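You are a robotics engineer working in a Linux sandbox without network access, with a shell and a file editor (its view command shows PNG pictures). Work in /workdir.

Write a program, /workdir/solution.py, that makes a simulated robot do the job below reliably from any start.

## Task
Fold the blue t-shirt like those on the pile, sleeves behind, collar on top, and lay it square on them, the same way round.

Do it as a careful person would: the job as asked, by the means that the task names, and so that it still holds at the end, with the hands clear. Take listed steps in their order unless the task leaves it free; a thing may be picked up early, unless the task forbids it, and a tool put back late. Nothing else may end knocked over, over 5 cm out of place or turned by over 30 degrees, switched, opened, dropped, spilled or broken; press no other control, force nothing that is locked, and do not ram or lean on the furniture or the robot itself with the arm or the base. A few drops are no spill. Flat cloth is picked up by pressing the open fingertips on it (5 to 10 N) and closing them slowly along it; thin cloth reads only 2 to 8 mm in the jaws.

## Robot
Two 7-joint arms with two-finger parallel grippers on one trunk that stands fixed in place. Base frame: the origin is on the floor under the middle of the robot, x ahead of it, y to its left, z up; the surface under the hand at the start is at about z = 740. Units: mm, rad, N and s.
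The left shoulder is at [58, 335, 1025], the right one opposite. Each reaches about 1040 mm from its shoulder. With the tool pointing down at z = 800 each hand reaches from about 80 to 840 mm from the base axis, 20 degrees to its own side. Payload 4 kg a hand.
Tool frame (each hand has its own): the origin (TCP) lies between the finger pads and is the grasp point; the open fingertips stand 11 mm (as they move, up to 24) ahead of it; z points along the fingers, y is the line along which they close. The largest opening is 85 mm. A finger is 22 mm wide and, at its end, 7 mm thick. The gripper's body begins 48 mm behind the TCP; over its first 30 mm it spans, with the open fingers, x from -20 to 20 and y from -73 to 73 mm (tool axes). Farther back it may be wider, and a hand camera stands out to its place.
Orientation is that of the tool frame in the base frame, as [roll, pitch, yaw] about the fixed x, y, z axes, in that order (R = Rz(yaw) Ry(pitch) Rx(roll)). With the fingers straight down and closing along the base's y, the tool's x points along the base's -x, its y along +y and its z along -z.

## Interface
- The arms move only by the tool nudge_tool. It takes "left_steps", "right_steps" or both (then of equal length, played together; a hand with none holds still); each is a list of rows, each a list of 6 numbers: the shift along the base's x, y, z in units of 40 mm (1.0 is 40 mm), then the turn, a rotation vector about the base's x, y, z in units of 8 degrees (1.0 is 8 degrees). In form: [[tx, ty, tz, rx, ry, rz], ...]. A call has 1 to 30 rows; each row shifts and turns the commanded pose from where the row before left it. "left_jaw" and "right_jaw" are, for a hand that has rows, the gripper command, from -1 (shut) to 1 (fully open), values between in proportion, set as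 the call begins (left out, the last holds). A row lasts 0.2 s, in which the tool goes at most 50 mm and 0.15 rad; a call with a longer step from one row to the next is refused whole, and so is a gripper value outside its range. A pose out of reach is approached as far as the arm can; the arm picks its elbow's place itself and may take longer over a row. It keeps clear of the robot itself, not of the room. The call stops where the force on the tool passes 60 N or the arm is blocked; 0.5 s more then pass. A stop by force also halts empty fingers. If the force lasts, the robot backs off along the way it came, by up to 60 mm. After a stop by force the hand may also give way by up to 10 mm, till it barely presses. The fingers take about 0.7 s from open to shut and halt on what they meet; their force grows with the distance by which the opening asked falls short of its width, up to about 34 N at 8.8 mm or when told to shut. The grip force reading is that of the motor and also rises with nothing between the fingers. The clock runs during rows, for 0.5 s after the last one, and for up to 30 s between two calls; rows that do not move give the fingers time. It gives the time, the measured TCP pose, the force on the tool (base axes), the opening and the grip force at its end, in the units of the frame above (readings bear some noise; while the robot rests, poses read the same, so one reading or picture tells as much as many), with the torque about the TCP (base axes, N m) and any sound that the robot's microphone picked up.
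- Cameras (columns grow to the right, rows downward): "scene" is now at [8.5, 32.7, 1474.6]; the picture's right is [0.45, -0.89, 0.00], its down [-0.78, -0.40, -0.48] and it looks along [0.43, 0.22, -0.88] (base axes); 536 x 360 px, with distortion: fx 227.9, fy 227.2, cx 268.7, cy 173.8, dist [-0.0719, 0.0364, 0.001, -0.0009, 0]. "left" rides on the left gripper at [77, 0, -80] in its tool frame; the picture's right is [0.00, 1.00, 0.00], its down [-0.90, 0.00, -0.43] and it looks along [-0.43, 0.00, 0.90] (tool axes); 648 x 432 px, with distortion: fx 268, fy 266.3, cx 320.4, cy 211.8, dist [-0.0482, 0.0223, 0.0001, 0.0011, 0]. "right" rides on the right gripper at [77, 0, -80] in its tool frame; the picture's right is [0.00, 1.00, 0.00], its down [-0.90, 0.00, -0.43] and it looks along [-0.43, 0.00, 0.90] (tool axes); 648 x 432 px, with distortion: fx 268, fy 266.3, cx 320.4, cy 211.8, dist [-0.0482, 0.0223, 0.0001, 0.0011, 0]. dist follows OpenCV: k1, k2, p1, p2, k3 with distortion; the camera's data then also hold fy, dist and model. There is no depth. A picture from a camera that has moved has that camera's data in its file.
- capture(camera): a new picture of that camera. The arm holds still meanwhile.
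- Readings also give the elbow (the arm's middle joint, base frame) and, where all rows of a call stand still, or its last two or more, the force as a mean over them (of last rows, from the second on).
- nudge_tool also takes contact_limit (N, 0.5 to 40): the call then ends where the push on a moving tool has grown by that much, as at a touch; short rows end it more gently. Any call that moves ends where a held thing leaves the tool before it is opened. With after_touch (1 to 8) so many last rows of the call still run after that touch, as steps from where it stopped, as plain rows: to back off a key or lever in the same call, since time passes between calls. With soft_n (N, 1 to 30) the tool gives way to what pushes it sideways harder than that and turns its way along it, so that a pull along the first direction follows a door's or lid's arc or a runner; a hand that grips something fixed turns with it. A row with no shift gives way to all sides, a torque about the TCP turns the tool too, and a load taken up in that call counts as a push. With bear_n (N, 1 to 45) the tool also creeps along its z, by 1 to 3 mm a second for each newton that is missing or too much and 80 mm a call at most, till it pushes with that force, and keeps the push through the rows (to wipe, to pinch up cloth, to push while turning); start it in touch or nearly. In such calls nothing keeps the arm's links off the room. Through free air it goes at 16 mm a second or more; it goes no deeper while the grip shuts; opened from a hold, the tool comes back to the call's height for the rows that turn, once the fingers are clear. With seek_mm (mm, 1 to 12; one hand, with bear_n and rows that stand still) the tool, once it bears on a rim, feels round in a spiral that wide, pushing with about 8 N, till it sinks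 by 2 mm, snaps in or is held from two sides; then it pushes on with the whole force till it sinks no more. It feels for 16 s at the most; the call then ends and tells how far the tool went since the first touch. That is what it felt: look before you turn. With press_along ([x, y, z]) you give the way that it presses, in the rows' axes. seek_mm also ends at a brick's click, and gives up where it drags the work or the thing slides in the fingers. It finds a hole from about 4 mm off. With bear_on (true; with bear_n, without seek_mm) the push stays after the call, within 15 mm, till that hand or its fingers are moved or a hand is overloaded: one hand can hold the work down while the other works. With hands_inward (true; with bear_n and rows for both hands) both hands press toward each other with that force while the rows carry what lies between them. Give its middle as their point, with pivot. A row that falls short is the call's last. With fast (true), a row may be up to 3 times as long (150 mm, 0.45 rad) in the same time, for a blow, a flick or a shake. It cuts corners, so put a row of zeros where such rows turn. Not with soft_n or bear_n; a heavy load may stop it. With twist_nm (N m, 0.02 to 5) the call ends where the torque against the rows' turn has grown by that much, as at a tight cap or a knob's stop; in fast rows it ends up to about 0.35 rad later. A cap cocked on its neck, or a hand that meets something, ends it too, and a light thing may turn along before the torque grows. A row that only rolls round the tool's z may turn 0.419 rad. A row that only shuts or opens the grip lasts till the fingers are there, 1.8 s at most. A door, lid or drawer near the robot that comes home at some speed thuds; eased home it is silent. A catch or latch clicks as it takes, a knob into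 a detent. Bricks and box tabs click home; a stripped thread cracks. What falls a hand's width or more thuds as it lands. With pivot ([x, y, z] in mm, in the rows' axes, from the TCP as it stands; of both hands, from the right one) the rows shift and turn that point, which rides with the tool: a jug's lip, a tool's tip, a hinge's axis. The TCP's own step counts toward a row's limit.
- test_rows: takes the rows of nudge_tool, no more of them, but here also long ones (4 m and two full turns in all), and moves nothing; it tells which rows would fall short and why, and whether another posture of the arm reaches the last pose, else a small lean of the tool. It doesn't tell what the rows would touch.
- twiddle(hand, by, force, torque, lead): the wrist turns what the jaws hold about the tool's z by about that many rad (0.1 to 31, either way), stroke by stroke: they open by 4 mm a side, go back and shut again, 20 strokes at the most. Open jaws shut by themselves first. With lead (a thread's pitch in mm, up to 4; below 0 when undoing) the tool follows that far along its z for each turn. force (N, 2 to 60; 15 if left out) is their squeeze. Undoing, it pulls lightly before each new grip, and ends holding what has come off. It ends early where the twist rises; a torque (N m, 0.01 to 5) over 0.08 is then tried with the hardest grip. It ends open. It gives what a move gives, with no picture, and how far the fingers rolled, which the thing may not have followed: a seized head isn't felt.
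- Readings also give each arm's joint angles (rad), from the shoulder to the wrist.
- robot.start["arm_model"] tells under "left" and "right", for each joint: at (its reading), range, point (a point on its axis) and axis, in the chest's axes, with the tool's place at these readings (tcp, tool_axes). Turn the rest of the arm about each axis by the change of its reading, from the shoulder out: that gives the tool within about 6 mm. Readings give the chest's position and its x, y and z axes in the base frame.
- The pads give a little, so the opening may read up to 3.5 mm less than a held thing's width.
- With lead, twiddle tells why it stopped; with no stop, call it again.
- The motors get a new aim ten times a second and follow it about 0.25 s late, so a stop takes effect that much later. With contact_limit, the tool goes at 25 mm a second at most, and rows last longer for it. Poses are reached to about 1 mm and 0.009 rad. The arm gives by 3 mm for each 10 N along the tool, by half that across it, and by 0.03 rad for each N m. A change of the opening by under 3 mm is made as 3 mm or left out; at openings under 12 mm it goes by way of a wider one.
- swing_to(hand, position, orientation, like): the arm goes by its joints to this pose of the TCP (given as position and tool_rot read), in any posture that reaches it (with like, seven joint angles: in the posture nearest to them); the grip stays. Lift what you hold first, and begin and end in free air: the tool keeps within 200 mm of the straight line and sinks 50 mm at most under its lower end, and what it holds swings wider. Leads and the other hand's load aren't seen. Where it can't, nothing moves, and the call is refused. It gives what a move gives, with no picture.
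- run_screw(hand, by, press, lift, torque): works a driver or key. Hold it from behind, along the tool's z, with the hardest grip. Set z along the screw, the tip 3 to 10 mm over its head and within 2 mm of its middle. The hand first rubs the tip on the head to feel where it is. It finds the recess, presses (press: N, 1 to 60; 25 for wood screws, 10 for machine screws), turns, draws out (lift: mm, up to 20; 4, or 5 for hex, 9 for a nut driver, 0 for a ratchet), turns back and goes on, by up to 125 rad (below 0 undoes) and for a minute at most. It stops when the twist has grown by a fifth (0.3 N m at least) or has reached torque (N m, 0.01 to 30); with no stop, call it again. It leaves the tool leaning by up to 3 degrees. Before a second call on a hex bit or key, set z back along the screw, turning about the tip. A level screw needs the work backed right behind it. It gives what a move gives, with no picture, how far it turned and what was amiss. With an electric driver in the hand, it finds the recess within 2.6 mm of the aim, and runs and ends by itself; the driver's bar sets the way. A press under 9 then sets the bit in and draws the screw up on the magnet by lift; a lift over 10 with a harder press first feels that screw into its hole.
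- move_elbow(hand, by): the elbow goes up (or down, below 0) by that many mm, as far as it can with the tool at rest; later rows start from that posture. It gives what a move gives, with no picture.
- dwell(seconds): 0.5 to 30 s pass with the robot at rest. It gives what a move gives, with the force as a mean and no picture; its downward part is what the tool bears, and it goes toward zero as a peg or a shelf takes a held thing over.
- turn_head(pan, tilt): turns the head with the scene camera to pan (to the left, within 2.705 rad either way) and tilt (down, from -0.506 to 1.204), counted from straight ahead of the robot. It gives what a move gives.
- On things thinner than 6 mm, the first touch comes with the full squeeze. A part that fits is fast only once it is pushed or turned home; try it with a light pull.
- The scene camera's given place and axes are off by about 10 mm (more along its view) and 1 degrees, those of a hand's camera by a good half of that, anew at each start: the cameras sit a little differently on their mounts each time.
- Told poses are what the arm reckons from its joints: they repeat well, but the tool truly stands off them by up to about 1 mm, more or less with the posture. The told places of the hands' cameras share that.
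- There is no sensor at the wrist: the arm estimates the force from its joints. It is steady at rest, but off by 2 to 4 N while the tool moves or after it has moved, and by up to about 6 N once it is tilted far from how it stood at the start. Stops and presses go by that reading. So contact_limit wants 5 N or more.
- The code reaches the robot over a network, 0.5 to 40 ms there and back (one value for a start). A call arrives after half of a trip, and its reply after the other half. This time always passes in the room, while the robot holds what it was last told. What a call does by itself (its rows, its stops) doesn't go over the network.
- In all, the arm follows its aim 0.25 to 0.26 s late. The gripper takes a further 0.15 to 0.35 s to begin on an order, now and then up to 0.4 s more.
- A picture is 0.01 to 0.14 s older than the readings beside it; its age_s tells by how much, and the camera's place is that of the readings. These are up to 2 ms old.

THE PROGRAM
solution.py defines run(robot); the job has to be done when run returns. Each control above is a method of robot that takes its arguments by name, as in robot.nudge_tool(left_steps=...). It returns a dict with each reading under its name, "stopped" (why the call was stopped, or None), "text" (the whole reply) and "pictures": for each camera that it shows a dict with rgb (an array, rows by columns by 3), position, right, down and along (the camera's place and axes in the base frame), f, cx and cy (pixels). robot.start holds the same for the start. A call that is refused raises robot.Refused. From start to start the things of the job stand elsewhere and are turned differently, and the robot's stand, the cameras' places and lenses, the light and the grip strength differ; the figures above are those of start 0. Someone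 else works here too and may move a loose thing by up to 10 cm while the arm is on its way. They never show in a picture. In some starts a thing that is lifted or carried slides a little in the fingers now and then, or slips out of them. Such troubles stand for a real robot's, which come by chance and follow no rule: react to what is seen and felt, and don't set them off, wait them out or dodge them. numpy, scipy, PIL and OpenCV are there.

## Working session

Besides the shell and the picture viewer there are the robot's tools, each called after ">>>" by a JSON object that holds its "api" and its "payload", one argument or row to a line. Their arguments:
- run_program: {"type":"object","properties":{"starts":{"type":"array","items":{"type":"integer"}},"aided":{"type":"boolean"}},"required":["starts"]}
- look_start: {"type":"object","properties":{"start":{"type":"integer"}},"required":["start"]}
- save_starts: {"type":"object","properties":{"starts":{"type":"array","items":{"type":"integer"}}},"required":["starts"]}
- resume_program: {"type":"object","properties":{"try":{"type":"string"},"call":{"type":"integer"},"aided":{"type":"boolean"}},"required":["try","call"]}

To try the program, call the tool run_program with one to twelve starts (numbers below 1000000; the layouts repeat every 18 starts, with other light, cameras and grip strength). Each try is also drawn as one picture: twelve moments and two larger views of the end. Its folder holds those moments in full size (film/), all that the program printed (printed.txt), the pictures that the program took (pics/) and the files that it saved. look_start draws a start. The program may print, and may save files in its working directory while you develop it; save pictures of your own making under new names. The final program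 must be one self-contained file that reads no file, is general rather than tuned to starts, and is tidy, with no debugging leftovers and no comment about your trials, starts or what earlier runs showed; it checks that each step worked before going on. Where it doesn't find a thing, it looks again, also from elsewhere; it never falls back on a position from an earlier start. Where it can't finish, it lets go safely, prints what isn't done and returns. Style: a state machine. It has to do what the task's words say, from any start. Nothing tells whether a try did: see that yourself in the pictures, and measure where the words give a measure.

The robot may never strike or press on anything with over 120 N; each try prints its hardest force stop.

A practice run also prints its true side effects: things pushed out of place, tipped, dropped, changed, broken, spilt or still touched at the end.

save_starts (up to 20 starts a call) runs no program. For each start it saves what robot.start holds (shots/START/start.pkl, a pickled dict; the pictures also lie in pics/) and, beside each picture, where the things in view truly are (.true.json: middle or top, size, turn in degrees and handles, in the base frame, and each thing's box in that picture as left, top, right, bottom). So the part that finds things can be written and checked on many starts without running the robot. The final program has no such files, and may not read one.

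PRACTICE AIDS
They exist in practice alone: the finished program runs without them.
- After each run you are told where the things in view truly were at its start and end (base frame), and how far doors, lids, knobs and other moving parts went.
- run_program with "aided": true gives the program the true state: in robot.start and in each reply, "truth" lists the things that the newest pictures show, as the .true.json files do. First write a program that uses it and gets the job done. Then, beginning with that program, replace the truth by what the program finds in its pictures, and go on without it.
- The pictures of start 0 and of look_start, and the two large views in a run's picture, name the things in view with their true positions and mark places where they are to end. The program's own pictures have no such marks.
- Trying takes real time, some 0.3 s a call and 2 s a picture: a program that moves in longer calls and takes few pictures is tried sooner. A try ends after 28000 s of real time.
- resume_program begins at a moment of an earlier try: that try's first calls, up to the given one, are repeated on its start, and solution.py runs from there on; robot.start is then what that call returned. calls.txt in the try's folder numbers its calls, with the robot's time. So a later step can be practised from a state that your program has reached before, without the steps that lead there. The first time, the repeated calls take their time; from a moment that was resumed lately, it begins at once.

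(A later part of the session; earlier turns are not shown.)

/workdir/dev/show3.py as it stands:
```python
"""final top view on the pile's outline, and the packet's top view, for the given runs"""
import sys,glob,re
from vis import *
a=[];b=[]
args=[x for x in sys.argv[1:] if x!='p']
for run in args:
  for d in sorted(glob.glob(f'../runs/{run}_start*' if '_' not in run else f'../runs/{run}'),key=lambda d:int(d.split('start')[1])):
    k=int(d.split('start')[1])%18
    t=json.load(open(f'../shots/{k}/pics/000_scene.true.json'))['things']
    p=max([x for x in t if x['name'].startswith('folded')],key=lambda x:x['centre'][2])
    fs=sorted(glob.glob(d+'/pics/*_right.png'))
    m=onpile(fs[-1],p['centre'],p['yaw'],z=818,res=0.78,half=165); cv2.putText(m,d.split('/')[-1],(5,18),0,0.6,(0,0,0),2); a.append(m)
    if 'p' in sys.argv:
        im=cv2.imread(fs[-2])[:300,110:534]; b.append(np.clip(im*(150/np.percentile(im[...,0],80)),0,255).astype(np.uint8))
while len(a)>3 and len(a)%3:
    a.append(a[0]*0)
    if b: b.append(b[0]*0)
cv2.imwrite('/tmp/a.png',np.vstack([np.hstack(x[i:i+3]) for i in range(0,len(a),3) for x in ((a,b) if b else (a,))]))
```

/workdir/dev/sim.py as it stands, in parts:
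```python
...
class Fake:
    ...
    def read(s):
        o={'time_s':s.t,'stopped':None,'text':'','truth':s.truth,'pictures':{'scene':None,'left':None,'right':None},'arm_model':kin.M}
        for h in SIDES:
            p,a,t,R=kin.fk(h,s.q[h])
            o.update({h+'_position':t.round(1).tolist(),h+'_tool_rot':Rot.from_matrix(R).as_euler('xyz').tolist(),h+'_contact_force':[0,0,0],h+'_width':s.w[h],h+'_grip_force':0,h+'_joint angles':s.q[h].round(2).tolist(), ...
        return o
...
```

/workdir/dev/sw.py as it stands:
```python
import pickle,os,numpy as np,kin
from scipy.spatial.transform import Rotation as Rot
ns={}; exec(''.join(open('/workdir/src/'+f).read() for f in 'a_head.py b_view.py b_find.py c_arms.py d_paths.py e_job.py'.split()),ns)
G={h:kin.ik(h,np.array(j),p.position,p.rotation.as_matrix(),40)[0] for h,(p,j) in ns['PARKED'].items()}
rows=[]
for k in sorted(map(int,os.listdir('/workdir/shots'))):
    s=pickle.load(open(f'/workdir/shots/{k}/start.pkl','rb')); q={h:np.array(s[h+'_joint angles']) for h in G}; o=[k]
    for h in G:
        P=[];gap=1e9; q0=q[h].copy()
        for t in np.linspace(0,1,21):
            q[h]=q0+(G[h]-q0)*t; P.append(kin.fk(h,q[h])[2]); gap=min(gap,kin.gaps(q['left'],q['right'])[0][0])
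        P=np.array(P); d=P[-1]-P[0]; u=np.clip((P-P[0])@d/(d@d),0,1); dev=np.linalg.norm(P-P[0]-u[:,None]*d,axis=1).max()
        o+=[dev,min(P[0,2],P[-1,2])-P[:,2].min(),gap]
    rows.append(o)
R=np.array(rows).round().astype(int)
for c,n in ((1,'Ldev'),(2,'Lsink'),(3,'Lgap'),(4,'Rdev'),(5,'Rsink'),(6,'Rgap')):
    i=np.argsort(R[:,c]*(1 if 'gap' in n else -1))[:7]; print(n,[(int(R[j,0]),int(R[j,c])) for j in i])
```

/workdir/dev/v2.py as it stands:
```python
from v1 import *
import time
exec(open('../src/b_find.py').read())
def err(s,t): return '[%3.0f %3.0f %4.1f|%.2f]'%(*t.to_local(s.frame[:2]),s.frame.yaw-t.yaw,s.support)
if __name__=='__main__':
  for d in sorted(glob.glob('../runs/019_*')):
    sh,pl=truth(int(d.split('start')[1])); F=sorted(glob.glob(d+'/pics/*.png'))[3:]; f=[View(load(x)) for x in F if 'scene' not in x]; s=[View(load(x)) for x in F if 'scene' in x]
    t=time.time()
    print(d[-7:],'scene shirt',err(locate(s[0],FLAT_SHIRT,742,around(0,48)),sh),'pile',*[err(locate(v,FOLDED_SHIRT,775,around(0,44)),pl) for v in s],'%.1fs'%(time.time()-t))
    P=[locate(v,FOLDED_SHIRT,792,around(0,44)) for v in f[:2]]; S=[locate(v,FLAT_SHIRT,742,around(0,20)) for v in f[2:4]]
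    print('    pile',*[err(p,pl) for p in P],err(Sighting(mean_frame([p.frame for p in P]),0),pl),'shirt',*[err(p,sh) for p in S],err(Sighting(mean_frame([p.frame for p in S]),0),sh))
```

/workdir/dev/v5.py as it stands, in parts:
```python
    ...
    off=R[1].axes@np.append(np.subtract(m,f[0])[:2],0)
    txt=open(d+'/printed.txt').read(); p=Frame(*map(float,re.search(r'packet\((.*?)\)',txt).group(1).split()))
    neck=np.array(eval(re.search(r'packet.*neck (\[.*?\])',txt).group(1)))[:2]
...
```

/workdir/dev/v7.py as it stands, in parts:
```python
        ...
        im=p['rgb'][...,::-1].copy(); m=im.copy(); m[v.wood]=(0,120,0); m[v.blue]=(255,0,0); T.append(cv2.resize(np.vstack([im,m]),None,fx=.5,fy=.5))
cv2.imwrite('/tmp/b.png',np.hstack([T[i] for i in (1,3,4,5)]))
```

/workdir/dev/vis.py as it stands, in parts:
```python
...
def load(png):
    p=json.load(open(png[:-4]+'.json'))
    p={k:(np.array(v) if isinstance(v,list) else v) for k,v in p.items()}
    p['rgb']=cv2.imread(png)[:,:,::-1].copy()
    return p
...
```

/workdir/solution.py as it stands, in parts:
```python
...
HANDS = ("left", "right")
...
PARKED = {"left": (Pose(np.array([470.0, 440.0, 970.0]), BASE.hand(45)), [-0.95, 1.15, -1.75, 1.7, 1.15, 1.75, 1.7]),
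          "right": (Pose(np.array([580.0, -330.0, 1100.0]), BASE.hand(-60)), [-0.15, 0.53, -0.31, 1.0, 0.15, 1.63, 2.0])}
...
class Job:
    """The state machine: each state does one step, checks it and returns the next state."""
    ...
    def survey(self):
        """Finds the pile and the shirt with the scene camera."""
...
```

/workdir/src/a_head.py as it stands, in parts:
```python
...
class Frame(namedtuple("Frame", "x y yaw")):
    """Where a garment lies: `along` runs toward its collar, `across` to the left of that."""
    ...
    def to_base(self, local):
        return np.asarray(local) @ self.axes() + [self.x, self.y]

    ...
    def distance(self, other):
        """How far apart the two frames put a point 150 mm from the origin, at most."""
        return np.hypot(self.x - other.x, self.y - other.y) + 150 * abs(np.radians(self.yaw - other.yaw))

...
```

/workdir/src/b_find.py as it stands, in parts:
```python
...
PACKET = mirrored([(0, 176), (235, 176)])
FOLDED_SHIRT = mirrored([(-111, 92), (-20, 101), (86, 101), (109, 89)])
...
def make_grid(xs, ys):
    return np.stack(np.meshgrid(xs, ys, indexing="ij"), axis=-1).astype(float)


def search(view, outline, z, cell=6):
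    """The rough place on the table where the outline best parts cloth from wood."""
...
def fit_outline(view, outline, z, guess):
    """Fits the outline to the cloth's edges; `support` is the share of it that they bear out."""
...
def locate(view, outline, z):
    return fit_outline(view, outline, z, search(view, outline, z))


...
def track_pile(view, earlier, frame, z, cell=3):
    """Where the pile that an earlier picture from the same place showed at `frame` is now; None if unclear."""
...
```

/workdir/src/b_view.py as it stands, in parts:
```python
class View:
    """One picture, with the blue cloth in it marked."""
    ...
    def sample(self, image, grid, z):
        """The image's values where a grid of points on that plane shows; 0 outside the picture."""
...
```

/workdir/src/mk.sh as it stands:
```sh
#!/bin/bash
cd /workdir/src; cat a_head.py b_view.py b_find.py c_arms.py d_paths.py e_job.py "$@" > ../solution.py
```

>>> {"api": "run_program", "payload": {
  "starts": [54,55,56],
  "aided": true
}}

```text
start 54: the program ran to its end; ended at 152 s after 77 calls; force stops 0; side effects: none; picture: runs/026_start54/film.png
truly, at the start (base frame, mm): blue t-shirt middle [476.0, 49.0, 742.0], its own corners (two of the hem, then the upper outer ends) [[195.0, 197.0, 742.0], [242.0, -165.0, 743.0], [637.0, -207.0, 742.0], [567.0, 338.0, 743.0]], the middle of its top edge [698.0, 78.0, 742.0], 100% lying open; folded blue t-shirt middle [412.0, -420.0, 792.0], turned -88.0 degrees; folded blue t-shirt middle [419.0, -424.0, 771.0], turned -87.0 degrees; folded blue t-shirt middle [421.0, -419.0, 750.0], turned -90.0 degrees
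truly, at the end (base frame, mm): blue t-shirt middle [408.0, -417.0, 813.0], its own corners (two of the hem, then the upper outer ends) [[523.0, -381.0, 804.0], [518.0, -441.0, 804.0], [448.0, -370.0, 803.0], [423.0, -450.0, 812.0]], the middle of its top edge [529.0, -415.0, 810.0], 30% lying open; folded blue t-shirt middle [412.0, -420.0, 792.0], turned -88.0 degrees; folded blue t-shirt middle [419.0, -424.0, 771.0], turned -87.0 degrees; folded blue t-shirt middle [421.0, -419.0, 750.0], turned -90.0 degrees; cap carton middle [785.0, -570.0, 785.0], turned -94.0 degrees
miss ['left']
survey> measure_pile (220 12 7.8) (387 -401 0.1)
pile> grip_across (412 -421 0.8) 802.6 [7.3 1.7 0.4]
after miss ['left']
grip_across>fold_across t=58 real=252 w=[4.1, 5.3]
survey> grip_side (369 38 -19.1) (386 -401 0.0)
after miss ['left']
grip_side>lay_on_pile t=109 real=521 w=[7.1, 6.8]
packet(383 72 -19.6) top 31.0 size None C [[35, -194, 9], [220, -152, 2], [233, 163, 3], [66, 210, 7]] neck [237, 22, 7]
inspect>None t=152 real=738 w=[30.4, 85.2]
end top 31.0 size None C [[-113, -95, 6], [122, -100, 17], [122, 100, 7], [-110, 114, 10]] neck [117, 1, 8]

start 55: the program ran to its end; ended at 159 s after 77 calls; force stops 0; side effects: none; picture: runs/026_start55/film.png
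truly, at the start (base frame, mm): blue t-shirt middle [499.0, -118.0, 742.0], its own corners (two of the hem, then the upper outer ends) [[240.0, 65.0, 742.0], [239.0, -300.0, 743.0], [625.0, -392.0, 743.0], [626.0, 156.0, 743.0]], the middle of its top edge [723.0, -118.0, 742.0], 100% lying open; folded blue t-shirt middle [386.0, -466.0, 792.0], turned -90.0 degrees; folded blue t-shirt middle [391.0, -471.0, 771.0], turned -88.0 degrees; folded blue t-shirt middle [394.0, -467.0, 750.0], turned -91.0 degrees
truly, at the end (base frame, mm): blue t-shirt middle [386.0, -465.0, 812.0], its own corners (two of the hem, then the upper outer ends) [[502.0, -423.0, 805.0], [510.0, -525.0, 794.0], [450.0, -438.0, 803.0], [392.0, -501.0, 811.0]], the middle of its top edge [503.0, -453.0, 809.0], 30% lying open; folded blue t-shirt middle [386.0, -466.0, 792.0], turned -90.0 degrees; folded blue t-shirt middle [391.0, -471.0, 771.0], turned -88.0 degrees; folded blue t-shirt middle [394.0, -467.0, 750.0], turned -91.0 degrees
miss ['right']
survey> measure_pile (225 -105 0.1) (345 -429 -0.8)
pile> grip_across (385 -467 -1.1) 801.3 [2.  6.  1.4]
after miss ['right']
grip_across>fold_across t=66 real=295 w=[4.0, 6.0]
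survey> grip_side (369 81 -24.4) (345 -429 -0.7)
after miss ['right']
grip_side>lay_on_pile t=116 real=549 w=[7.2, 6.4]
packet(381 72 -24.8) top 30.0 size None C [[11, -154, 10], [246, -149, 2], [232, 153, 7], [54, 211, 5]] neck [235, 36, 10]
inspect>None t=158 real=765 w=[30.4, 85.2]
end top 30.0 size None C [[-111, -85, 23], [122, -112, 1], [118, 108, 2], [-122, 101, 20]] neck [117, 13, 7]

start 56: the program ran to its end; ended at 162 s after 77 calls; force stops 0; side effects: none; picture: runs/026_start56/film.png
truly, at the start (base frame, mm): blue t-shirt middle [545.0, 147.0, 742.0], its own corners (two of the hem, then the upper outer ends) [[267.0, 299.0, 742.0], [307.0, -63.0, 743.0], [702.0, -112.0, 742.0], [640.0, 434.0, 743.0]], the middle of its top edge [768.0, 172.0, 742.0], 100% lying open; folded blue t-shirt middle [477.0, -385.0, 792.0], turned -98.0 degrees; folded blue t-shirt middle [478.0, -397.0, 771.0], turned -97.0 degrees; folded blue t-shirt middle [484.0, -394.0, 750.0], turned -100.0 degrees
truly, at the end (base frame, mm): blue t-shirt middle [469.0, -384.0, 812.0], its own corners (two of the hem, then the upper outer ends) [[595.0, -354.0, 804.0], [578.0, -451.0, 804.0], [513.0, -356.0, 803.0], [481.0, -409.0, 809.0]], the middle of its top edge [589.0, -403.0, 809.0], 30% lying open; folded blue t-shirt middle [477.0, -385.0, 792.0], turned -98.0 degrees; folded blue t-shirt middle [478.0, -397.0, 771.0], turned -97.0 degrees; folded blue t-shirt middle [484.0, -394.0, 750.0], turned -100.0 degrees; cap carton middle [835.0, -470.0, 785.0], turned -94.0 degrees
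miss ['left', 'right']
survey> measure_pile (281 126 7.7) (450 -357 -7.7)
pile> grip_across (476 -387 -9.3) 803.0 [4.2 5.8 1.4]
after miss ['left', 'right']
grip_across>fold_across t=65 real=192 w=[3.9, 3.9]
survey> grip_side (384 80 -18.3) (449 -356 -7.7)
after miss ['left', 'right']
grip_side>lay_on_pile t=121 real=544 w=[7.0, 6.2]
packet(377 73 -20.0) top 28.0 size None C [[5, -153, 1], [229, -154, 2], [237, 157, 2], [55, 205, 6]] neck [235, 26, 8]
inspect>None t=162 real=747 w=[30.4, 84.6]
end top 32.0 size None C [[-121, -103, 5], [108, -115, 9], [112, 101, 9], [-109, 114, 15]] neck [113, -2, 7]
```

```bash
cd /workdir/dev; cat > v8.py <<'EOF'
from v2 import *
import re,sys
T=[]
for d in sys.argv[1:]:
    d='../runs/'+d; txt=open(d+'/printed.txt').read(); p=Frame(*map(float,re.search(r'packet\((.*?)\)',txt).group(1).split()))
    off=np.array(re.search(r'pile>.*\[(.*?)\]',txt).group(1).split(),float)
    pic=load(sorted(glob.glob(d+'/pics/*_right.png'))[-2]); v=View(pic,off)
    g=make_grid(np.arange(290,-50,-1.),np.arange(290,-290,-1.)); im=np.dstack([v.sample(pic['rgb'][...,c],p.to_base(g),746) for c in (2,1,0)]); im=np.clip(im*150/np.percentile(im[...,0],70),0,255).astype(np.uint8)
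    cv2.line(im,(290,0),(290,340),(0,0,255)); cv2.line(im,(0,290),(580,290),(0,0,255))
    for h in (117,28),(107,204): cv2.circle(im,(290-h[0],290-h[1]),4,(0,255,255))
    cv2.putText(im,d[8:],(5,18),0,0.6,(0,0,0),2); T.append(im)
    s=fit_outline(v,PACKET,746,p); print(d,np.round(p,1),np.round(s.frame,1),s.support)
cv2.imwrite('/tmp/b.png',np.vstack([np.hstack(T[i:i+2]) for i in range(0,len(T),2)]))
EOF
python3 v8.py 025_start55 026_start55 024_start1006 024_start1013; python3 show3.py 026 025_start55 024_start1006 024_start1013
```

```text
../runs/025_start55 [379.   68.  -24.3] [388.6  68.4 -23.5] 0.75
../runs/026_start55 [381.   72.  -24.8] [385.4  68.8 -24.2] 0.775
../runs/024_start1006 [383.  123.  -20.8] [385.9 123.  -21.5] 0.7583333333333333
../runs/024_start1013 [386.   79.  -22.3] [385.6  78.6 -22.4] 0.7666666666666667
```

View /tmp/b.png

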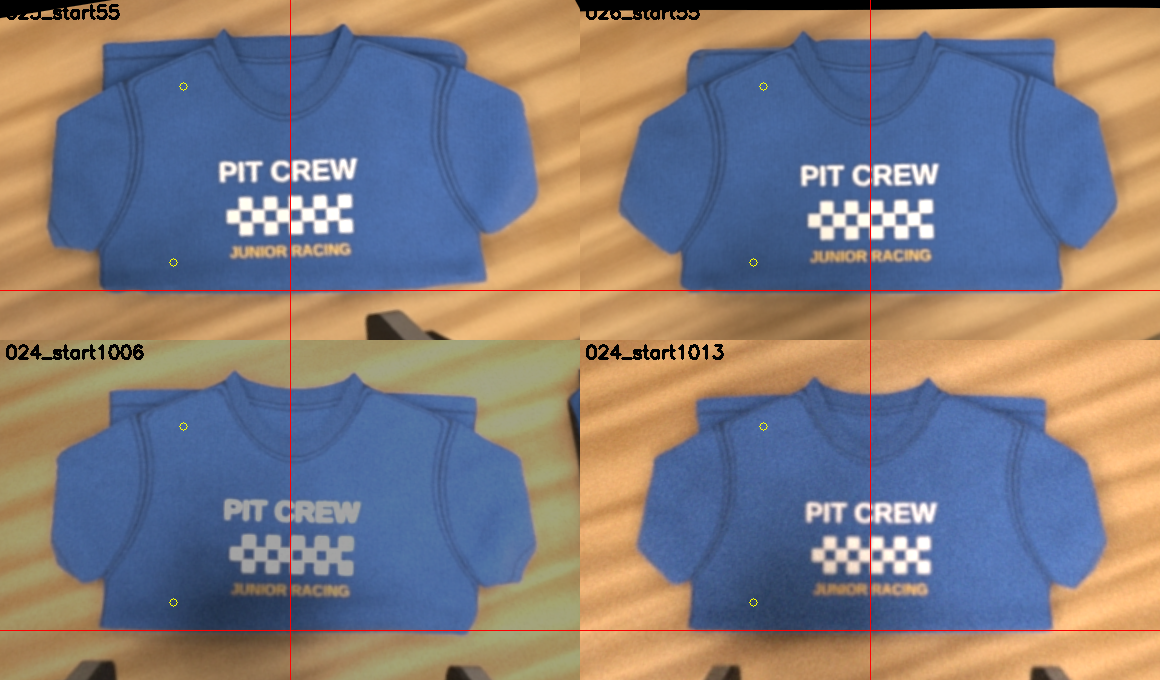

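View /tmp/a.png

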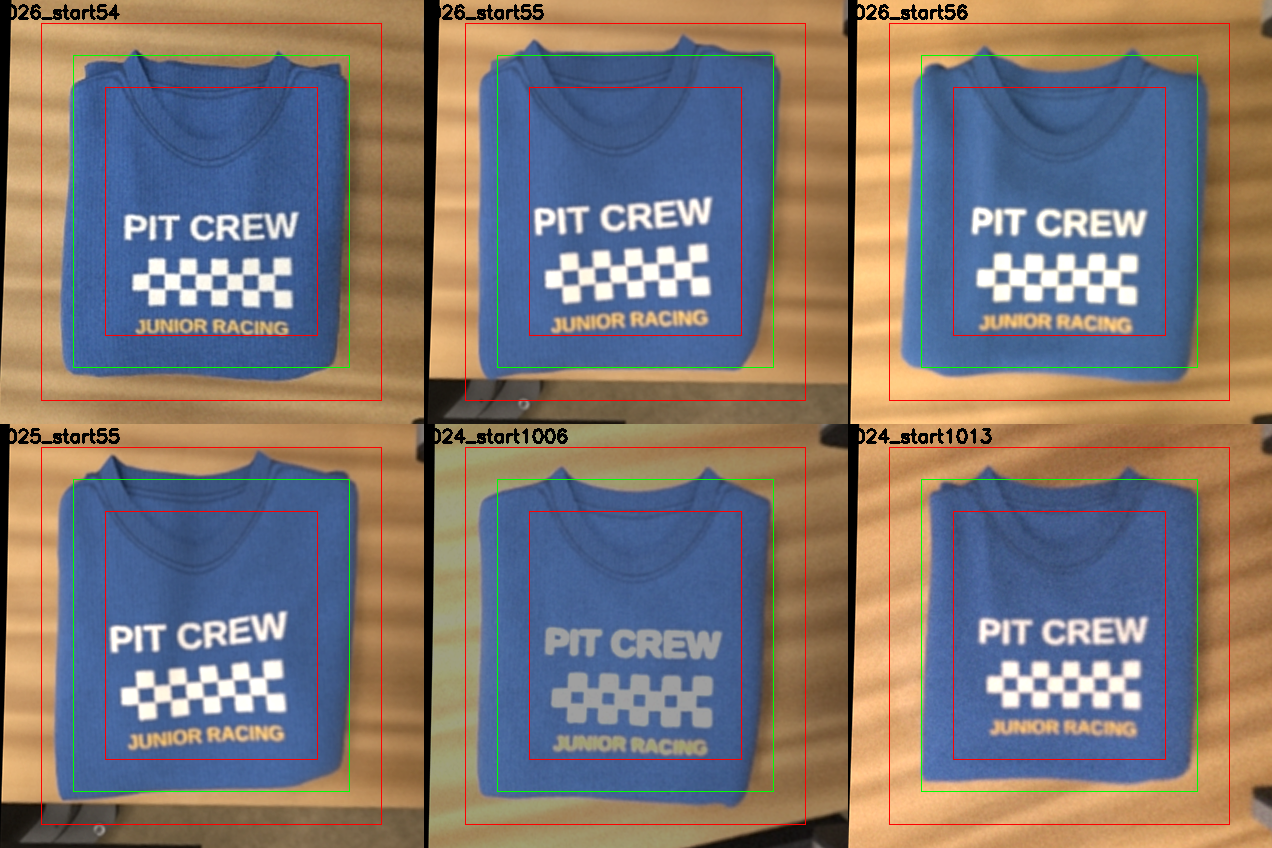

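>>> {"api": "save_starts", "payload": {
  "starts": [7000,7001,7002,7003,7004,7005,7006,7007,7008,7009,7010,7011,7012,7013,7014,7015,7016,7017,7018,7019]
}}

```text
shots/7000: start.pkl, pics/000_scene.true.json, pics/000_right.true.json, pics/000_left.true.json
shots/7001: start.pkl, pics/000_scene.true.json, pics/000_right.true.json, pics/000_left.true.json
shots/7002: start.pkl, pics/000_scene.true.json, pics/000_right.true.json, pics/000_left.true.json
shots/7003: start.pkl, pics/000_scene.true.json, pics/000_right.true.json, pics/000_left.true.json
shots/7004: start.pkl, pics/000_scene.true.json, pics/000_right.true.json, pics/000_left.true.json
shots/7005: start.pkl, pics/000_scene.true.json, pics/000_right.true.json, pics/000_left.true.json
shots/7006: start.pkl, pics/000_scene.true.json, pics/000_right.true.json, pics/000_left.true.json
shots/7007: start.pkl, pics/000_scene.true.json, pics/000_right.true.json, pics/000_left.true.json
shots/7008: start.pkl, pics/000_scene.true.json, pics/000_right.true.json, pics/000_left.true.json
shots/7009: start.pkl, pics/000_scene.true.json, pics/000_right.true.json, pics/000_left.true.json
shots/7010: start.pkl, pics/000_scene.true.json, pics/000_right.true.json, pics/000_left.true.json
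shots/7011: start.pkl, pics/000_scene.true.json, pics/000_right.true.json, pics/000_left.true.json
shots/7012: start.pkl, pics/000_scene.true.json, pics/000_right.true.json, pics/000_left.true.json
shots/7013: start.pkl, pics/000_scene.true.json, pics/000_right.true.json, pics/000_left.true.json
shots/7014: start.pkl, pics/000_scene.true.json, pics/000_right.true.json, pics/000_left.true.json
shots/7015: start.pkl, pics/000_scene.true.json, pics/000_right.true.json, pics/000_left.true.json
shots/7016: start.pkl, pics/000_scene.true.json, pics/000_right.true.json, pics/000_left.true.json
shots/7017: start.pkl, pics/000_scene.true.json, pics/000_right.true.json, pics/000_left.true.json
shots/7018: start.pkl, pics/000_scene.true.json, pics/000_right.true.json, pics/000_left.true.json
shots/7019: start.pkl, pics/000_scene.true.json, pics/000_right.true.json, pics/000_left.true.json
```

>>> {"api": "save_starts", "payload": {
  "starts": [300020,300021,300022,300023,300024,300025,300026,300027,300028,300029,300030,300031,300032,300033,300034,300035,300036,300037,300038,300039]
}}

```text
shots/300020: start.pkl, pics/000_scene.true.json, pics/000_right.true.json, pics/000_left.true.json
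shots/300021: start.pkl, pics/000_scene.true.json, pics/000_right.true.json, pics/000_left.true.json
shots/300022: start.pkl, pics/000_scene.true.json, pics/000_right.true.json, pics/000_left.true.json
shots/300023: start.pkl, pics/000_scene.true.json, pics/000_right.true.json, pics/000_left.true.json
shots/300024: start.pkl, pics/000_scene.true.json, pics/000_right.true.json, pics/000_left.true.json
shots/300025: start.pkl, pics/000_scene.true.json, pics/000_right.true.json, pics/000_left.true.json
shots/300026: start.pkl, pics/000_scene.true.json, pics/000_right.true.json, pics/000_left.true.json
shots/300027: start.pkl, pics/000_scene.true.json, pics/000_right.true.json, pics/000_left.true.json
shots/300028: start.pkl, pics/000_scene.true.json, pics/000_right.true.json, pics/000_left.true.json
shots/300029: start.pkl, pics/000_scene.true.json, pics/000_right.true.json, pics/000_left.true.json
shots/300030: start.pkl, pics/000_scene.true.json, pics/000_right.true.json, pics/000_left.true.json
shots/300031: start.pkl, pics/000_scene.true.json, pics/000_right.true.json, pics/000_left.true.json
shots/300032: start.pkl, pics/000_scene.true.json, pics/000_right.true.json, pics/000_left.true.json
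shots/300033: start.pkl, pics/000_scene.true.json, pics/000_right.true.json, pics/000_left.true.json
shots/300034: start.pkl, pics/000_scene.true.json, pics/000_right.true.json, pics/000_left.true.json
shots/300035: start.pkl, pics/000_scene.true.json, pics/000_right.true.json, pics/000_left.true.json
shots/300036: start.pkl, pics/000_scene.true.json, pics/000_right.true.json, pics/000_left.true.json
shots/300037: start.pkl, pics/000_scene.true.json, pics/000_right.true.json, pics/000_left.true.json
shots/300038: start.pkl, pics/000_scene.true.json, pics/000_right.true.json, pics/000_left.true.json
shots/300039: start.pkl, pics/000_scene.true.json, pics/000_right.true.json, pics/000_left.true.json
```

>>> {"api": "save_starts", "payload": {
  "starts": [900040,900041,900042,900043,900044,900045,900046,900047,900048,900049,900050,900051,900052,900053,900054,900055,900056,900057,900058,900059]
}}

```text
shots/900040: start.pkl, pics/000_scene.true.json, pics/000_right.true.json, pics/000_left.true.json
shots/900041: start.pkl, pics/000_scene.true.json, pics/000_right.true.json, pics/000_left.true.json
shots/900042: start.pkl, pics/000_scene.true.json, pics/000_right.true.json, pics/000_left.true.json
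shots/900043: start.pkl, pics/000_scene.true.json, pics/000_right.true.json, pics/000_left.true.json
shots/900044: start.pkl, pics/000_scene.true.json, pics/000_right.true.json, pics/000_left.true.json
shots/900045: start.pkl, pics/000_scene.true.json, pics/000_right.true.json, pics/000_left.true.json
shots/900046: start.pkl, pics/000_scene.true.json, pics/000_right.true.json, pics/000_left.true.json
shots/900047: start.pkl, pics/000_scene.true.json, pics/000_right.true.json, pics/000_left.true.json
shots/900048: start.pkl, pics/000_scene.true.json, pics/000_right.true.json, pics/000_left.true.json
shots/900049: start.pkl, pics/000_scene.true.json, pics/000_right.true.json, pics/000_left.true.json
shots/900050: start.pkl, pics/000_scene.true.json, pics/000_right.true.json, pics/000_left.true.json
shots/900051: start.pkl, pics/000_scene.true.json, pics/000_right.true.json, pics/000_left.true.json
shots/900052: start.pkl, pics/000_scene.true.json, pics/000_right.true.json, pics/000_left.true.json
shots/900053: start.pkl, pics/000_scene.true.json, pics/000_right.true.json, pics/000_left.true.json
shots/900054: start.pkl, pics/000_scene.true.json, pics/000_right.true.json, pics/000_left.true.json
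shots/900055: start.pkl, pics/000_scene.true.json, pics/000_right.true.json, pics/000_left.true.json
shots/900056: start.pkl, pics/000_scene.true.json, pics/000_right.true.json, pics/000_left.true.json
shots/900057: start.pkl, pics/000_scene.true.json, pics/000_right.true.json, pics/000_left.true.json
shots/900058: start.pkl, pics/000_scene.true.json, pics/000_right.true.json, pics/000_left.true.json
shots/900059: start.pkl, pics/000_scene.true.json, pics/000_right.true.json, pics/000_left.true.json
```

```bash
cd /workdir/dev; python3 sw.py; python3 - <<'EOF'
import pickle,os,numpy as np
np.set_printoptions(suppress=True,linewidth=200,precision=2)
for k in sorted(map(int,os.listdir('/workdir/shots'))):
    s=pickle.load(open(f'/workdir/shots/{k}/start.pkl','rb')); l,r=s['left_joint angles'],s['right_joint angles']
    if r[6]<0 or (l[6]<0 and k>2000): print(k,k%18,np.array(l),np.array(r))
EOF
python3 v6.py | tail -60 | awk '{m=0; for(i=1;i<=NF;i++){ if($i ~ /^L[0-9][0-9][0-9]$/){v=substr($i,2)+0; if(v>420||v<180)m=1} if($i ~ /^wood%/){v=substr($i,6)+0; if(v<70)m=1} if($i ~ /\|0\.[0-7]/)m=1}; if(m)print}'
```

```text
Ldev [(900056, 188), (17, 186), (7018, 183), (10, 182), (300022, 182), (900051, 167), (1005, 166)]
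Lsink [(300022, 112), (10, 110), (7018, 110), (17, 110), (900056, 109), (7015, 108), (300027, 105)]
Lgap [(7006, 253), (7003, 255), (9, 271), (52022, 274), (1009, 276), (300024, 277), (1010, 280)]
Rdev [(52033, 41), (15, 40), (900051, 40), (11, 40), (7004, 38), (1001, 34), (52021, 33)]
Rsink [(1001, 24), (1, 19), (52021, 14), (300035, 13), (7013, 12), (300025, 10), (900042, 10)]
Rgap [(900049, 376), (1010, 388), (900052, 397), (52033, 400), (300021, 402), (15, 405), (7004, 406)]
1 1 [ 0.3   0.62 -0.42  0.97  0.24  1.59  2.49] [ 0.56  0.47  1.1   1.37 -0.41  1.54 -2.64]
11 11 [ 0.12  0.59 -0.57  1.25  0.31  1.39  2.48] [ 0.42  0.74  1.15  1.39 -0.67  1.43 -2.42]
1001 11 [ 0.07  0.56 -0.51  1.39  0.27  1.27  2.54] [ 0.56  0.48  1.24  1.42 -0.45  1.56 -2.5 ]
7001 17 [ 0.32  0.69  1.1   1.26 -0.6   1.53 -2.44] [ 0.19  0.6  -0.46  1.26  0.26  1.34  2.5 ]
7004 2 [ 0.55  0.51  0.92  1.51 -0.41  1.33 -2.73] [ 0.65  0.28 -0.13  1.42  0.04  1.44  2.36]
7008 6 [-0.05  0.58 -0.7   1.38  0.37  1.32  2.48] [ 0.61  0.53  1.05  1.58 -0.47  1.31 -2.64]
7014 12 [ 0.5   0.45  0.86  1.51 -0.35  1.34 -2.75] [-0.29  0.56 -0.97  1.4   0.46  1.42  2.47]
7015 13 [ 0.24  0.62  0.79  1.37 -0.44  1.33 -2.59] [-0.    0.6  -0.7   1.33  0.38  1.34  2.45]
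7018 16 [ 0.57  0.58  1.22  1.62 -0.56  1.34 -2.41] [ 0.2   0.65 -0.51  1.26  0.31  1.31  2.44]
7019 17 [ 0.26  0.37  0.58  1.63 -0.21  1.2  -2.78] [ 0.02  0.36 -0.67  1.44  0.23  1.41  2.45]
52021 1 [-0.01  0.58 -0.71  1.3   0.37  1.39  2.47] [ 0.71  0.49  1.27  1.54 -0.47  1.46 -2.56]
52033 13 [ 0.33  0.46  0.93  1.36 -0.36  1.5  -2.56] [ 0.65  0.3  -0.12  1.54  0.04  1.3   2.37]
52035 15 [ 0.39  0.35  0.78  1.49 -0.24  1.4  -2.75] [ 0.19  0.61 -0.47  1.26  0.27  1.33  2.49]
52036 16 [ 0.58  0.42  1.13  1.46 -0.38  1.5  -2.6 ] [ 0.17  0.63 -0.56  1.21  0.33  1.38  2.44]
300022 16 [ 0.63  0.6   1.07  1.54 -0.53  1.32 -2.64] [ 0.4   0.4  -0.28  1.3   0.11  1.46  2.47]
300026 2 [ 0.55  0.48  1.1   1.62 -0.44  1.31 -2.52] [ 0.35  0.41 -0.34  1.3   0.13  1.46  2.46]
300027 3 [ 0.5   0.53  0.8   1.54 -0.39  1.24 -2.79] [-0.19  0.3  -0.8   1.54  0.22  1.39  2.52]
300037 13 [ 0.63  0.45  1.14  1.66 -0.42  1.31 -2.55] [ 0.    0.58 -0.66  1.36  0.36  1.31  2.48]
900049 13 [ 0.48  0.49  0.84  1.6  -0.38  1.23 -2.71] [ 0.39  0.5  -0.37  1.4   0.18  1.27  2.37]
900051 15 [ 0.62  0.53  0.93  1.54 -0.43  1.29 -2.77] [ 0.59  0.28 -0.19  1.53  0.05  1.33  2.36]
900052 16 [ 0.24  0.45  0.68  1.55 -0.29  1.24 -2.66] [ 0.32  0.49 -0.42  1.49  0.21  1.2   2.38]
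900055 1 [ 0.25  0.62 -0.47  1.09  0.26  1.49  2.48] [ 0.37  0.54  0.89  1.54 -0.43  1.27 -2.57]
900056 2 [ 0.67  0.61  1.28  1.61 -0.59  1.38 -2.45] [ 0.36  0.39 -0.32  1.3   0.12  1.47  2.47]
```

```bash
cd /workdir/src; cp ../solution.py /tmp/prev_solution.py; cat > x_park.py <<'EOF'
def run(robot):
    j=Job(robot); r=j.survey()
    print(r.__name__, j.arms.readings['time_s'], np.round(j.shirt), np.round(j.pile_in_scene), [np.abs(np.subtract(j.arms.readings[h+'_joint angles'],PARKED[h][1])).max().round(2) for h in HANDS])
EOF
./mk.sh x_park.py
```

```text
(no output)
```

>>> {"api": "run_program", "payload": {
  "starts": [900056,7018,300022,300027,7004,7008,1001,52021,7006],
  "aided": true
}}

```text
start 900056: the program ran to its end; ended at 16 s after 4 calls; force stops 0; side effects: none; picture: runs/030_start900056/film.png
truly, at the start (base frame, mm): blue t-shirt middle [545.0, 147.0, 742.0], its own corners (two of the hem, then the upper outer ends) [[267.0, 299.0, 742.0], [307.0, -63.0, 743.0], [702.0, -112.0, 742.0], [640.0, 434.0, 743.0]], the middle of its top edge [768.0, 172.0, 742.0], 100% lying open; folded blue t-shirt middle [477.0, -385.0, 792.0], turned -98.0 degrees; folded blue t-shirt middle [478.0, -397.0, 771.0], turned -97.0 degrees; folded blue t-shirt middle [484.0, -394.0, 750.0], turned -100.0 degrees
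truly, at the end (base frame, mm): blue t-shirt middle [545.0, 147.0, 742.0], its own corners (two of the hem, then the upper outer ends) [[267.0, 299.0, 742.0], [307.0, -63.0, 743.0], [702.0, -112.0, 742.0], [640.0, 434.0, 743.0]], the middle of its top edge [768.0, 172.0, 742.0], 100% lying open; folded blue t-shirt middle [477.0, -385.0, 792.0], turned -98.0 degrees; folded blue t-shirt middle [478.0, -397.0, 771.0], turned -97.0 degrees; folded blue t-shirt middle [484.0, -394.0, 750.0], turned -100.0 degrees; cap carton middle [835.0, -470.0, 785.0], turned -94.0 degrees
measure_pile 16.1 [293. 118.   6.] [ 445. -369.  -10.] [np.float64(0.1), np.float64(0.01)]

start 7018: the program ran to its end; ended at 16 s after 4 calls; force stops 0; side effects: none; picture: runs/030_start7018/film.png
truly, at the start (base frame, mm): blue t-shirt middle [469.0, 108.0, 742.0], its own corners (two of the hem, then the upper outer ends) [[224.0, 310.0, 742.0], [196.0, -53.0, 743.0], [574.0, -175.0, 743.0], [617.0, 372.0, 743.0]], the middle of its top edge [692.0, 91.0, 742.0], 100% lying open; folded blue t-shirt middle [387.0, -291.0, 792.0], turned -103.0 degrees; folded blue t-shirt middle [387.0, -306.0, 771.0], turned -102.0 degrees; folded blue t-shirt middle [394.0, -299.0, 750.0], turned -105.0 degrees
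truly, at the end (base frame, mm): blue t-shirt middle [469.0, 108.0, 742.0], its own corners (two of the hem, then the upper outer ends) [[224.0, 310.0, 742.0], [196.0, -53.0, 743.0], [574.0, -175.0, 743.0], [617.0, 372.0, 743.0]], the middle of its top edge [692.0, 91.0, 742.0], 100% lying open; folded blue t-shirt middle [387.0, -291.0, 792.0], turned -103.0 degrees; folded blue t-shirt middle [387.0, -306.0, 771.0], turned -102.0 degrees; folded blue t-shirt middle [394.0, -299.0, 750.0], turned -105.0 degrees; cap carton middle [785.0, -470.0, 785.0], turned -94.0 degrees
measure_pile 15.8 [215. 102.  -5.] [ 364. -309.  -15.] [np.float64(0.11), np.float64(0.01)]

start 300022: the program ran to its end; ended at 17 s after 4 calls; force stops 0; side effects: none; picture: runs/030_start300022/film.png
truly, at the start (base frame, mm): blue t-shirt middle [469.0, 108.0, 742.0], its own corners (two of the hem, then the upper outer ends) [[224.0, 310.0, 742.0], [196.0, -53.0, 743.0], [574.0, -175.0, 743.0], [617.0, 372.0, 743.0]], the middle of its top edge [692.0, 91.0, 742.0], 100% lying open; folded blue t-shirt middle [387.0, -291.0, 792.0], turned -103.0 degrees; folded blue t-shirt middle [387.0, -306.0, 771.0], turned -102.0 degrees; folded blue t-shirt middle [394.0, -299.0, 750.0], turned -105.0 degrees
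truly, at the end (base frame, mm): blue t-shirt middle [469.0, 108.0, 742.0], its own corners (two of the hem, then the upper outer ends) [[224.0, 310.0, 742.0], [196.0, -53.0, 743.0], [574.0, -175.0, 743.0], [617.0, 372.0, 743.0]], the middle of its top edge [692.0, 91.0, 742.0], 100% lying open; folded blue t-shirt middle [387.0, -291.0, 792.0], turned -103.0 degrees; folded blue t-shirt middle [387.0, -306.0, 771.0], turned -102.0 degrees; folded blue t-shirt middle [394.0, -299.0, 750.0], turned -105.0 degrees; cap carton middle [785.0, -470.0, 785.0], turned -94.0 degrees
measure_pile 16.5 [222. 131.  -5.] [ 379. -283.  -15.] [np.float64(0.1), np.float64(0.01)]

start 300027: the program ran to its end; ended at 17 s after 4 calls; force stops 0; side effects: none; picture: runs/030_start300027/film.png
truly, at the start (base frame, mm): blue t-shirt middle [476.0, 85.0, 742.0], its own corners (two of the hem, then the upper outer ends) [[236.0, 293.0, 742.0], [199.0, -70.0, 743.0], [574.0, -200.0, 743.0], [630.0, 346.0, 743.0]], the middle of its top edge [699.0, 63.0, 742.0], 100% lying open; folded blue t-shirt middle [484.0, -431.0, 792.0], turned -77.0 degrees; folded blue t-shirt middle [491.0, -431.0, 771.0], turned -76.0 degrees; folded blue t-shirt middle [495.0, -424.0, 750.0], turned -78.0 degrees
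truly, at the end (base frame, mm): blue t-shirt middle [476.0, 85.0, 742.0], its own corners (two of the hem, then the upper outer ends) [[236.0, 293.0, 742.0], [199.0, -70.0, 743.0], [574.0, -200.0, 743.0], [630.0, 346.0, 743.0]], the middle of its top edge [699.0, 63.0, 742.0], 100% lying open; folded blue t-shirt middle [484.0, -431.0, 792.0], turned -77.0 degrees; folded blue t-shirt middle [491.0, -431.0, 771.0], turned -76.0 degrees; folded blue t-shirt middle [495.0, -424.0, 750.0], turned -78.0 degrees; cap carton middle [785.0, -520.0, 785.0], turned -94.0 degrees
measure_pile 16.8 [230. 117.  -5.] [ 463. -394.   11.] [np.float64(0.11), np.float64(0.01)]

start 7004: the program ran to its end; ended at 17 s after 4 calls; force stops 0; side effects: none; picture: runs/030_start7004/film.png
truly, at the start (base frame, mm): blue t-shirt middle [545.0, 147.0, 742.0], its own corners (two of the hem, then the upper outer ends) [[266.0, 299.0, 742.0], [307.0, -63.0, 743.0], [702.0, -111.0, 742.0], [640.0, 434.0, 743.0]], the middle of its top edge [768.0, 172.0, 742.0], 100% lying open
truly, at the end (base frame, mm): blue t-shirt middle [545.0, 147.0, 742.0], its own corners (two of the hem, then the upper outer ends) [[266.0, 299.0, 742.0], [307.0, -63.0, 743.0], [702.0, -111.0, 742.0], [640.0, 434.0, 743.0]], the middle of its top edge [768.0, 172.0, 742.0], 100% lying open; folded blue t-shirt middle [477.0, -385.0, 792.0], turned -98.0 degrees; folded blue t-shirt middle [478.0, -397.0, 771.0], turned -97.0 degrees; folded blue t-shirt middle [484.0, -394.0, 750.0], turned -100.0 degrees; cap carton middle [835.0, -470.0, 785.0], turned -94.0 degrees
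measure_pile 17.3 [301. 113.   7.] [ 458. -370.   -8.] [np.float64(0.1), np.float64(0.01)]

start 7008: the program ran to its end; ended at 19 s after 4 calls; force stops 0; side effects: none; picture: runs/030_start7008/film.png
truly, at the start (base frame, mm): blue t-shirt middle [471.0, 8.0, 742.0], its own corners (two of the hem, then the upper outer ends) [[202.0, 177.0, 742.0], [221.0, -188.0, 743.0], [612.0, -260.0, 743.0], [584.0, 288.0, 743.0]], the middle of its top edge [695.0, 19.0, 742.0], 100% lying open; folded blue t-shirt middle [493.0, -512.0, 792.0], turned -65.0 degrees; folded blue t-shirt middle [499.0, -518.0, 771.0], turned -64.0 degrees; folded blue t-shirt middle [502.0, -510.0, 750.0], turned -67.0 degrees; cap carton middle [785.0, -620.0, 785.0], turned -94.0 degrees
truly, at the end (base frame, mm): blue t-shirt middle [471.0, 8.0, 742.0], its own corners (two of the hem, then the upper outer ends) [[202.0, 177.0, 742.0], [221.0, -188.0, 743.0], [612.0, -260.0, 743.0], [584.0, 288.0, 743.0]], the middle of its top edge [695.0, 19.0, 742.0], 100% lying open; folded blue t-shirt middle [493.0, -512.0, 792.0], turned -65.0 degrees; folded blue t-shirt middle [499.0, -518.0, 771.0], turned -64.0 degrees; folded blue t-shirt middle [502.0, -510.0, 750.0], turned -67.0 degrees
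measure_pile 18.7 [229.  -5.   3.] [ 441. -456.   22.] [np.float64(0.11), np.float64(0.03)]

start 1001: the program ran to its end; ended at 19 s after 4 calls; force stops 0; side effects: none; picture: runs/030_start1001/film.png
truly, at the start (base frame, mm): blue t-shirt middle [500.0, -67.0, 742.0], its own corners (two of the hem, then the upper outer ends) [[257.0, 138.0, 742.0], [226.0, -226.0, 743.0], [603.0, -351.0, 743.0], [650.0, 196.0, 743.0]], the middle of its top edge [723.0, -86.0, 742.0], 100% lying open; folded blue t-shirt middle [405.0, -545.0, 792.0], turned -111.0 degrees; folded blue t-shirt middle [404.0, -554.0, 771.0], turned -110.0 degrees; folded blue t-shirt middle [412.0, -548.0, 750.0], turned -113.0 degrees
truly, at the end (base frame, mm): blue t-shirt middle [500.0, -67.0, 742.0], its own corners (two of the hem, then the upper outer ends) [[257.0, 138.0, 742.0], [226.0, -226.0, 743.0], [603.0, -351.0, 743.0], [650.0, 196.0, 743.0]], the middle of its top edge [723.0, -86.0, 742.0], 100% lying open; folded blue t-shirt middle [405.0, -545.0, 792.0], turned -111.0 degrees; folded blue t-shirt middle [404.0, -554.0, 771.0], turned -110.0 degrees; folded blue t-shirt middle [412.0, -548.0, 750.0], turned -113.0 degrees
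measure_pile 18.6 [246. -33.  -7.] [ 366. -510.  -24.] [np.float64(0.1), np.float64(0.02)]

start 52021: the program ran to its end; ended at 18 s after 4 calls; force stops 0; side effects: none; picture: runs/030_start52021/film.png
truly, at the start (base frame, mm): blue t-shirt middle [499.0, -118.0, 742.0], its own corners (two of the hem, then the upper outer ends) [[240.0, 65.0, 742.0], [239.0, -300.0, 743.0], [625.0, -392.0, 743.0], [626.0, 156.0, 743.0]], the middle of its top edge [723.0, -118.0, 742.0], 100% lying open; folded blue t-shirt middle [386.0, -466.0, 792.0], turned -90.0 degrees; folded blue t-shirt middle [391.0, -471.0, 771.0], turned -88.0 degrees; folded blue t-shirt middle [394.0, -467.0, 750.0], turned -91.0 degrees
truly, at the end (base frame, mm): blue t-shirt middle [499.0, -118.0, 742.0], its own corners (two of the hem, then the upper outer ends) [[240.0, 65.0, 742.0], [239.0, -300.0, 743.0], [625.0, -392.0, 743.0], [626.0, 156.0, 743.0]], the middle of its top edge [723.0, -118.0, 742.0], 100% lying open; folded blue t-shirt middle [386.0, -466.0, 792.0], turned -90.0 degrees; folded blue t-shirt middle [391.0, -471.0, 771.0], turned -88.0 degrees; folded blue t-shirt middle [394.0, -467.0, 750.0], turned -91.0 degrees
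measure_pile 18.4 [ 232. -101.   -1.] [ 348. -429.   -2.] [np.float64(0.1), np.float64(0.01)]

start 7006: the program ran to its end; ended at 7 s after 4 calls; force stops 0; side effects: none; picture: runs/030_start7006/film.png
truly, at the start (base frame, mm): blue t-shirt middle [520.0, 61.0, 742.0], its own corners (two of the hem, then the upper outer ends) [[250.0, 228.0, 742.0], [271.0, -136.0, 743.0], [662.0, -206.0, 743.0], [631.0, 342.0, 743.0]], the middle of its top edge [744.0, 73.0, 742.0], 100% lying open; folded blue t-shirt middle [410.0, -413.0, 792.0], turned -95.0 degrees; folded blue t-shirt middle [412.0, -423.0, 771.0], turned -93.0 degrees
truly, at the end (base frame, mm): blue t-shirt middle [520.0, 61.0, 742.0], its own corners (two of the hem, then the upper outer ends) [[250.0, 228.0, 742.0], [271.0, -136.0, 743.0], [662.0, -206.0, 743.0], [631.0, 342.0, 743.0]], the middle of its top edge [744.0, 73.0, 742.0], 100% lying open; folded blue t-shirt middle [410.0, -413.0, 792.0], turned -95.0 degrees; folded blue t-shirt middle [412.0, -423.0, 771.0], turned -93.0 degrees; folded blue t-shirt middle [417.0, -419.0, 750.0], turned -96.0 degrees; cap carton middle [835.0, -520.0, 785.0], turned -94.0 degrees
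measure_pile 7.2 [259.  55.   4.] [ 385. -379.   -5.] [np.float64(0.1), np.float64(0.01)]
```

```bash
cd /workdir/src; ./mk.sh; cd ../dev; cat > v9.py <<'EOF'
from v2 import *
T=[]
for d in sorted(glob.glob('../runs/024_*')):
    F=[x for x in sorted(glob.glob(d+'/pics/*.png'))[3:] if 'scene' in x]; s=[View(load(x)) for x in F]
    p=locate(s[2],FOLDED_SHIRT,775).frame
    r=[track_pile(v,s[2],p,775) for v in (s[0],s[3],s[5])]
    print(d[8:],[None if x is None else round(x.distance(p)) for x in r]); T.append(cv2.resize(cv2.imread(F[5]),None,fx=.6,fy=.6,interpolation=cv2.INTER_AREA))
cv2.imwrite('/tmp/b.png',np.vstack([np.hstack(T[i:i+4]) for i in range(0,12,4)]))
EOF
python3 v9.py
```

```text
024_start10 [0, None, 0]
024_start1002 [0, None, 0]
024_start1003 [0, None, 0]
024_start1005 [0, None, 0]
024_start1006 [0, None, 0]
024_start1010 [0, None, 0]
024_start1013 [0, 0, 0]
024_start1014 [0, 102, 0]
024_start1016 [0, None, 0]
024_start17 [0, None, 0]
024_start52020 [0, None, 0]
024_start52033 [0, None, 0]
```

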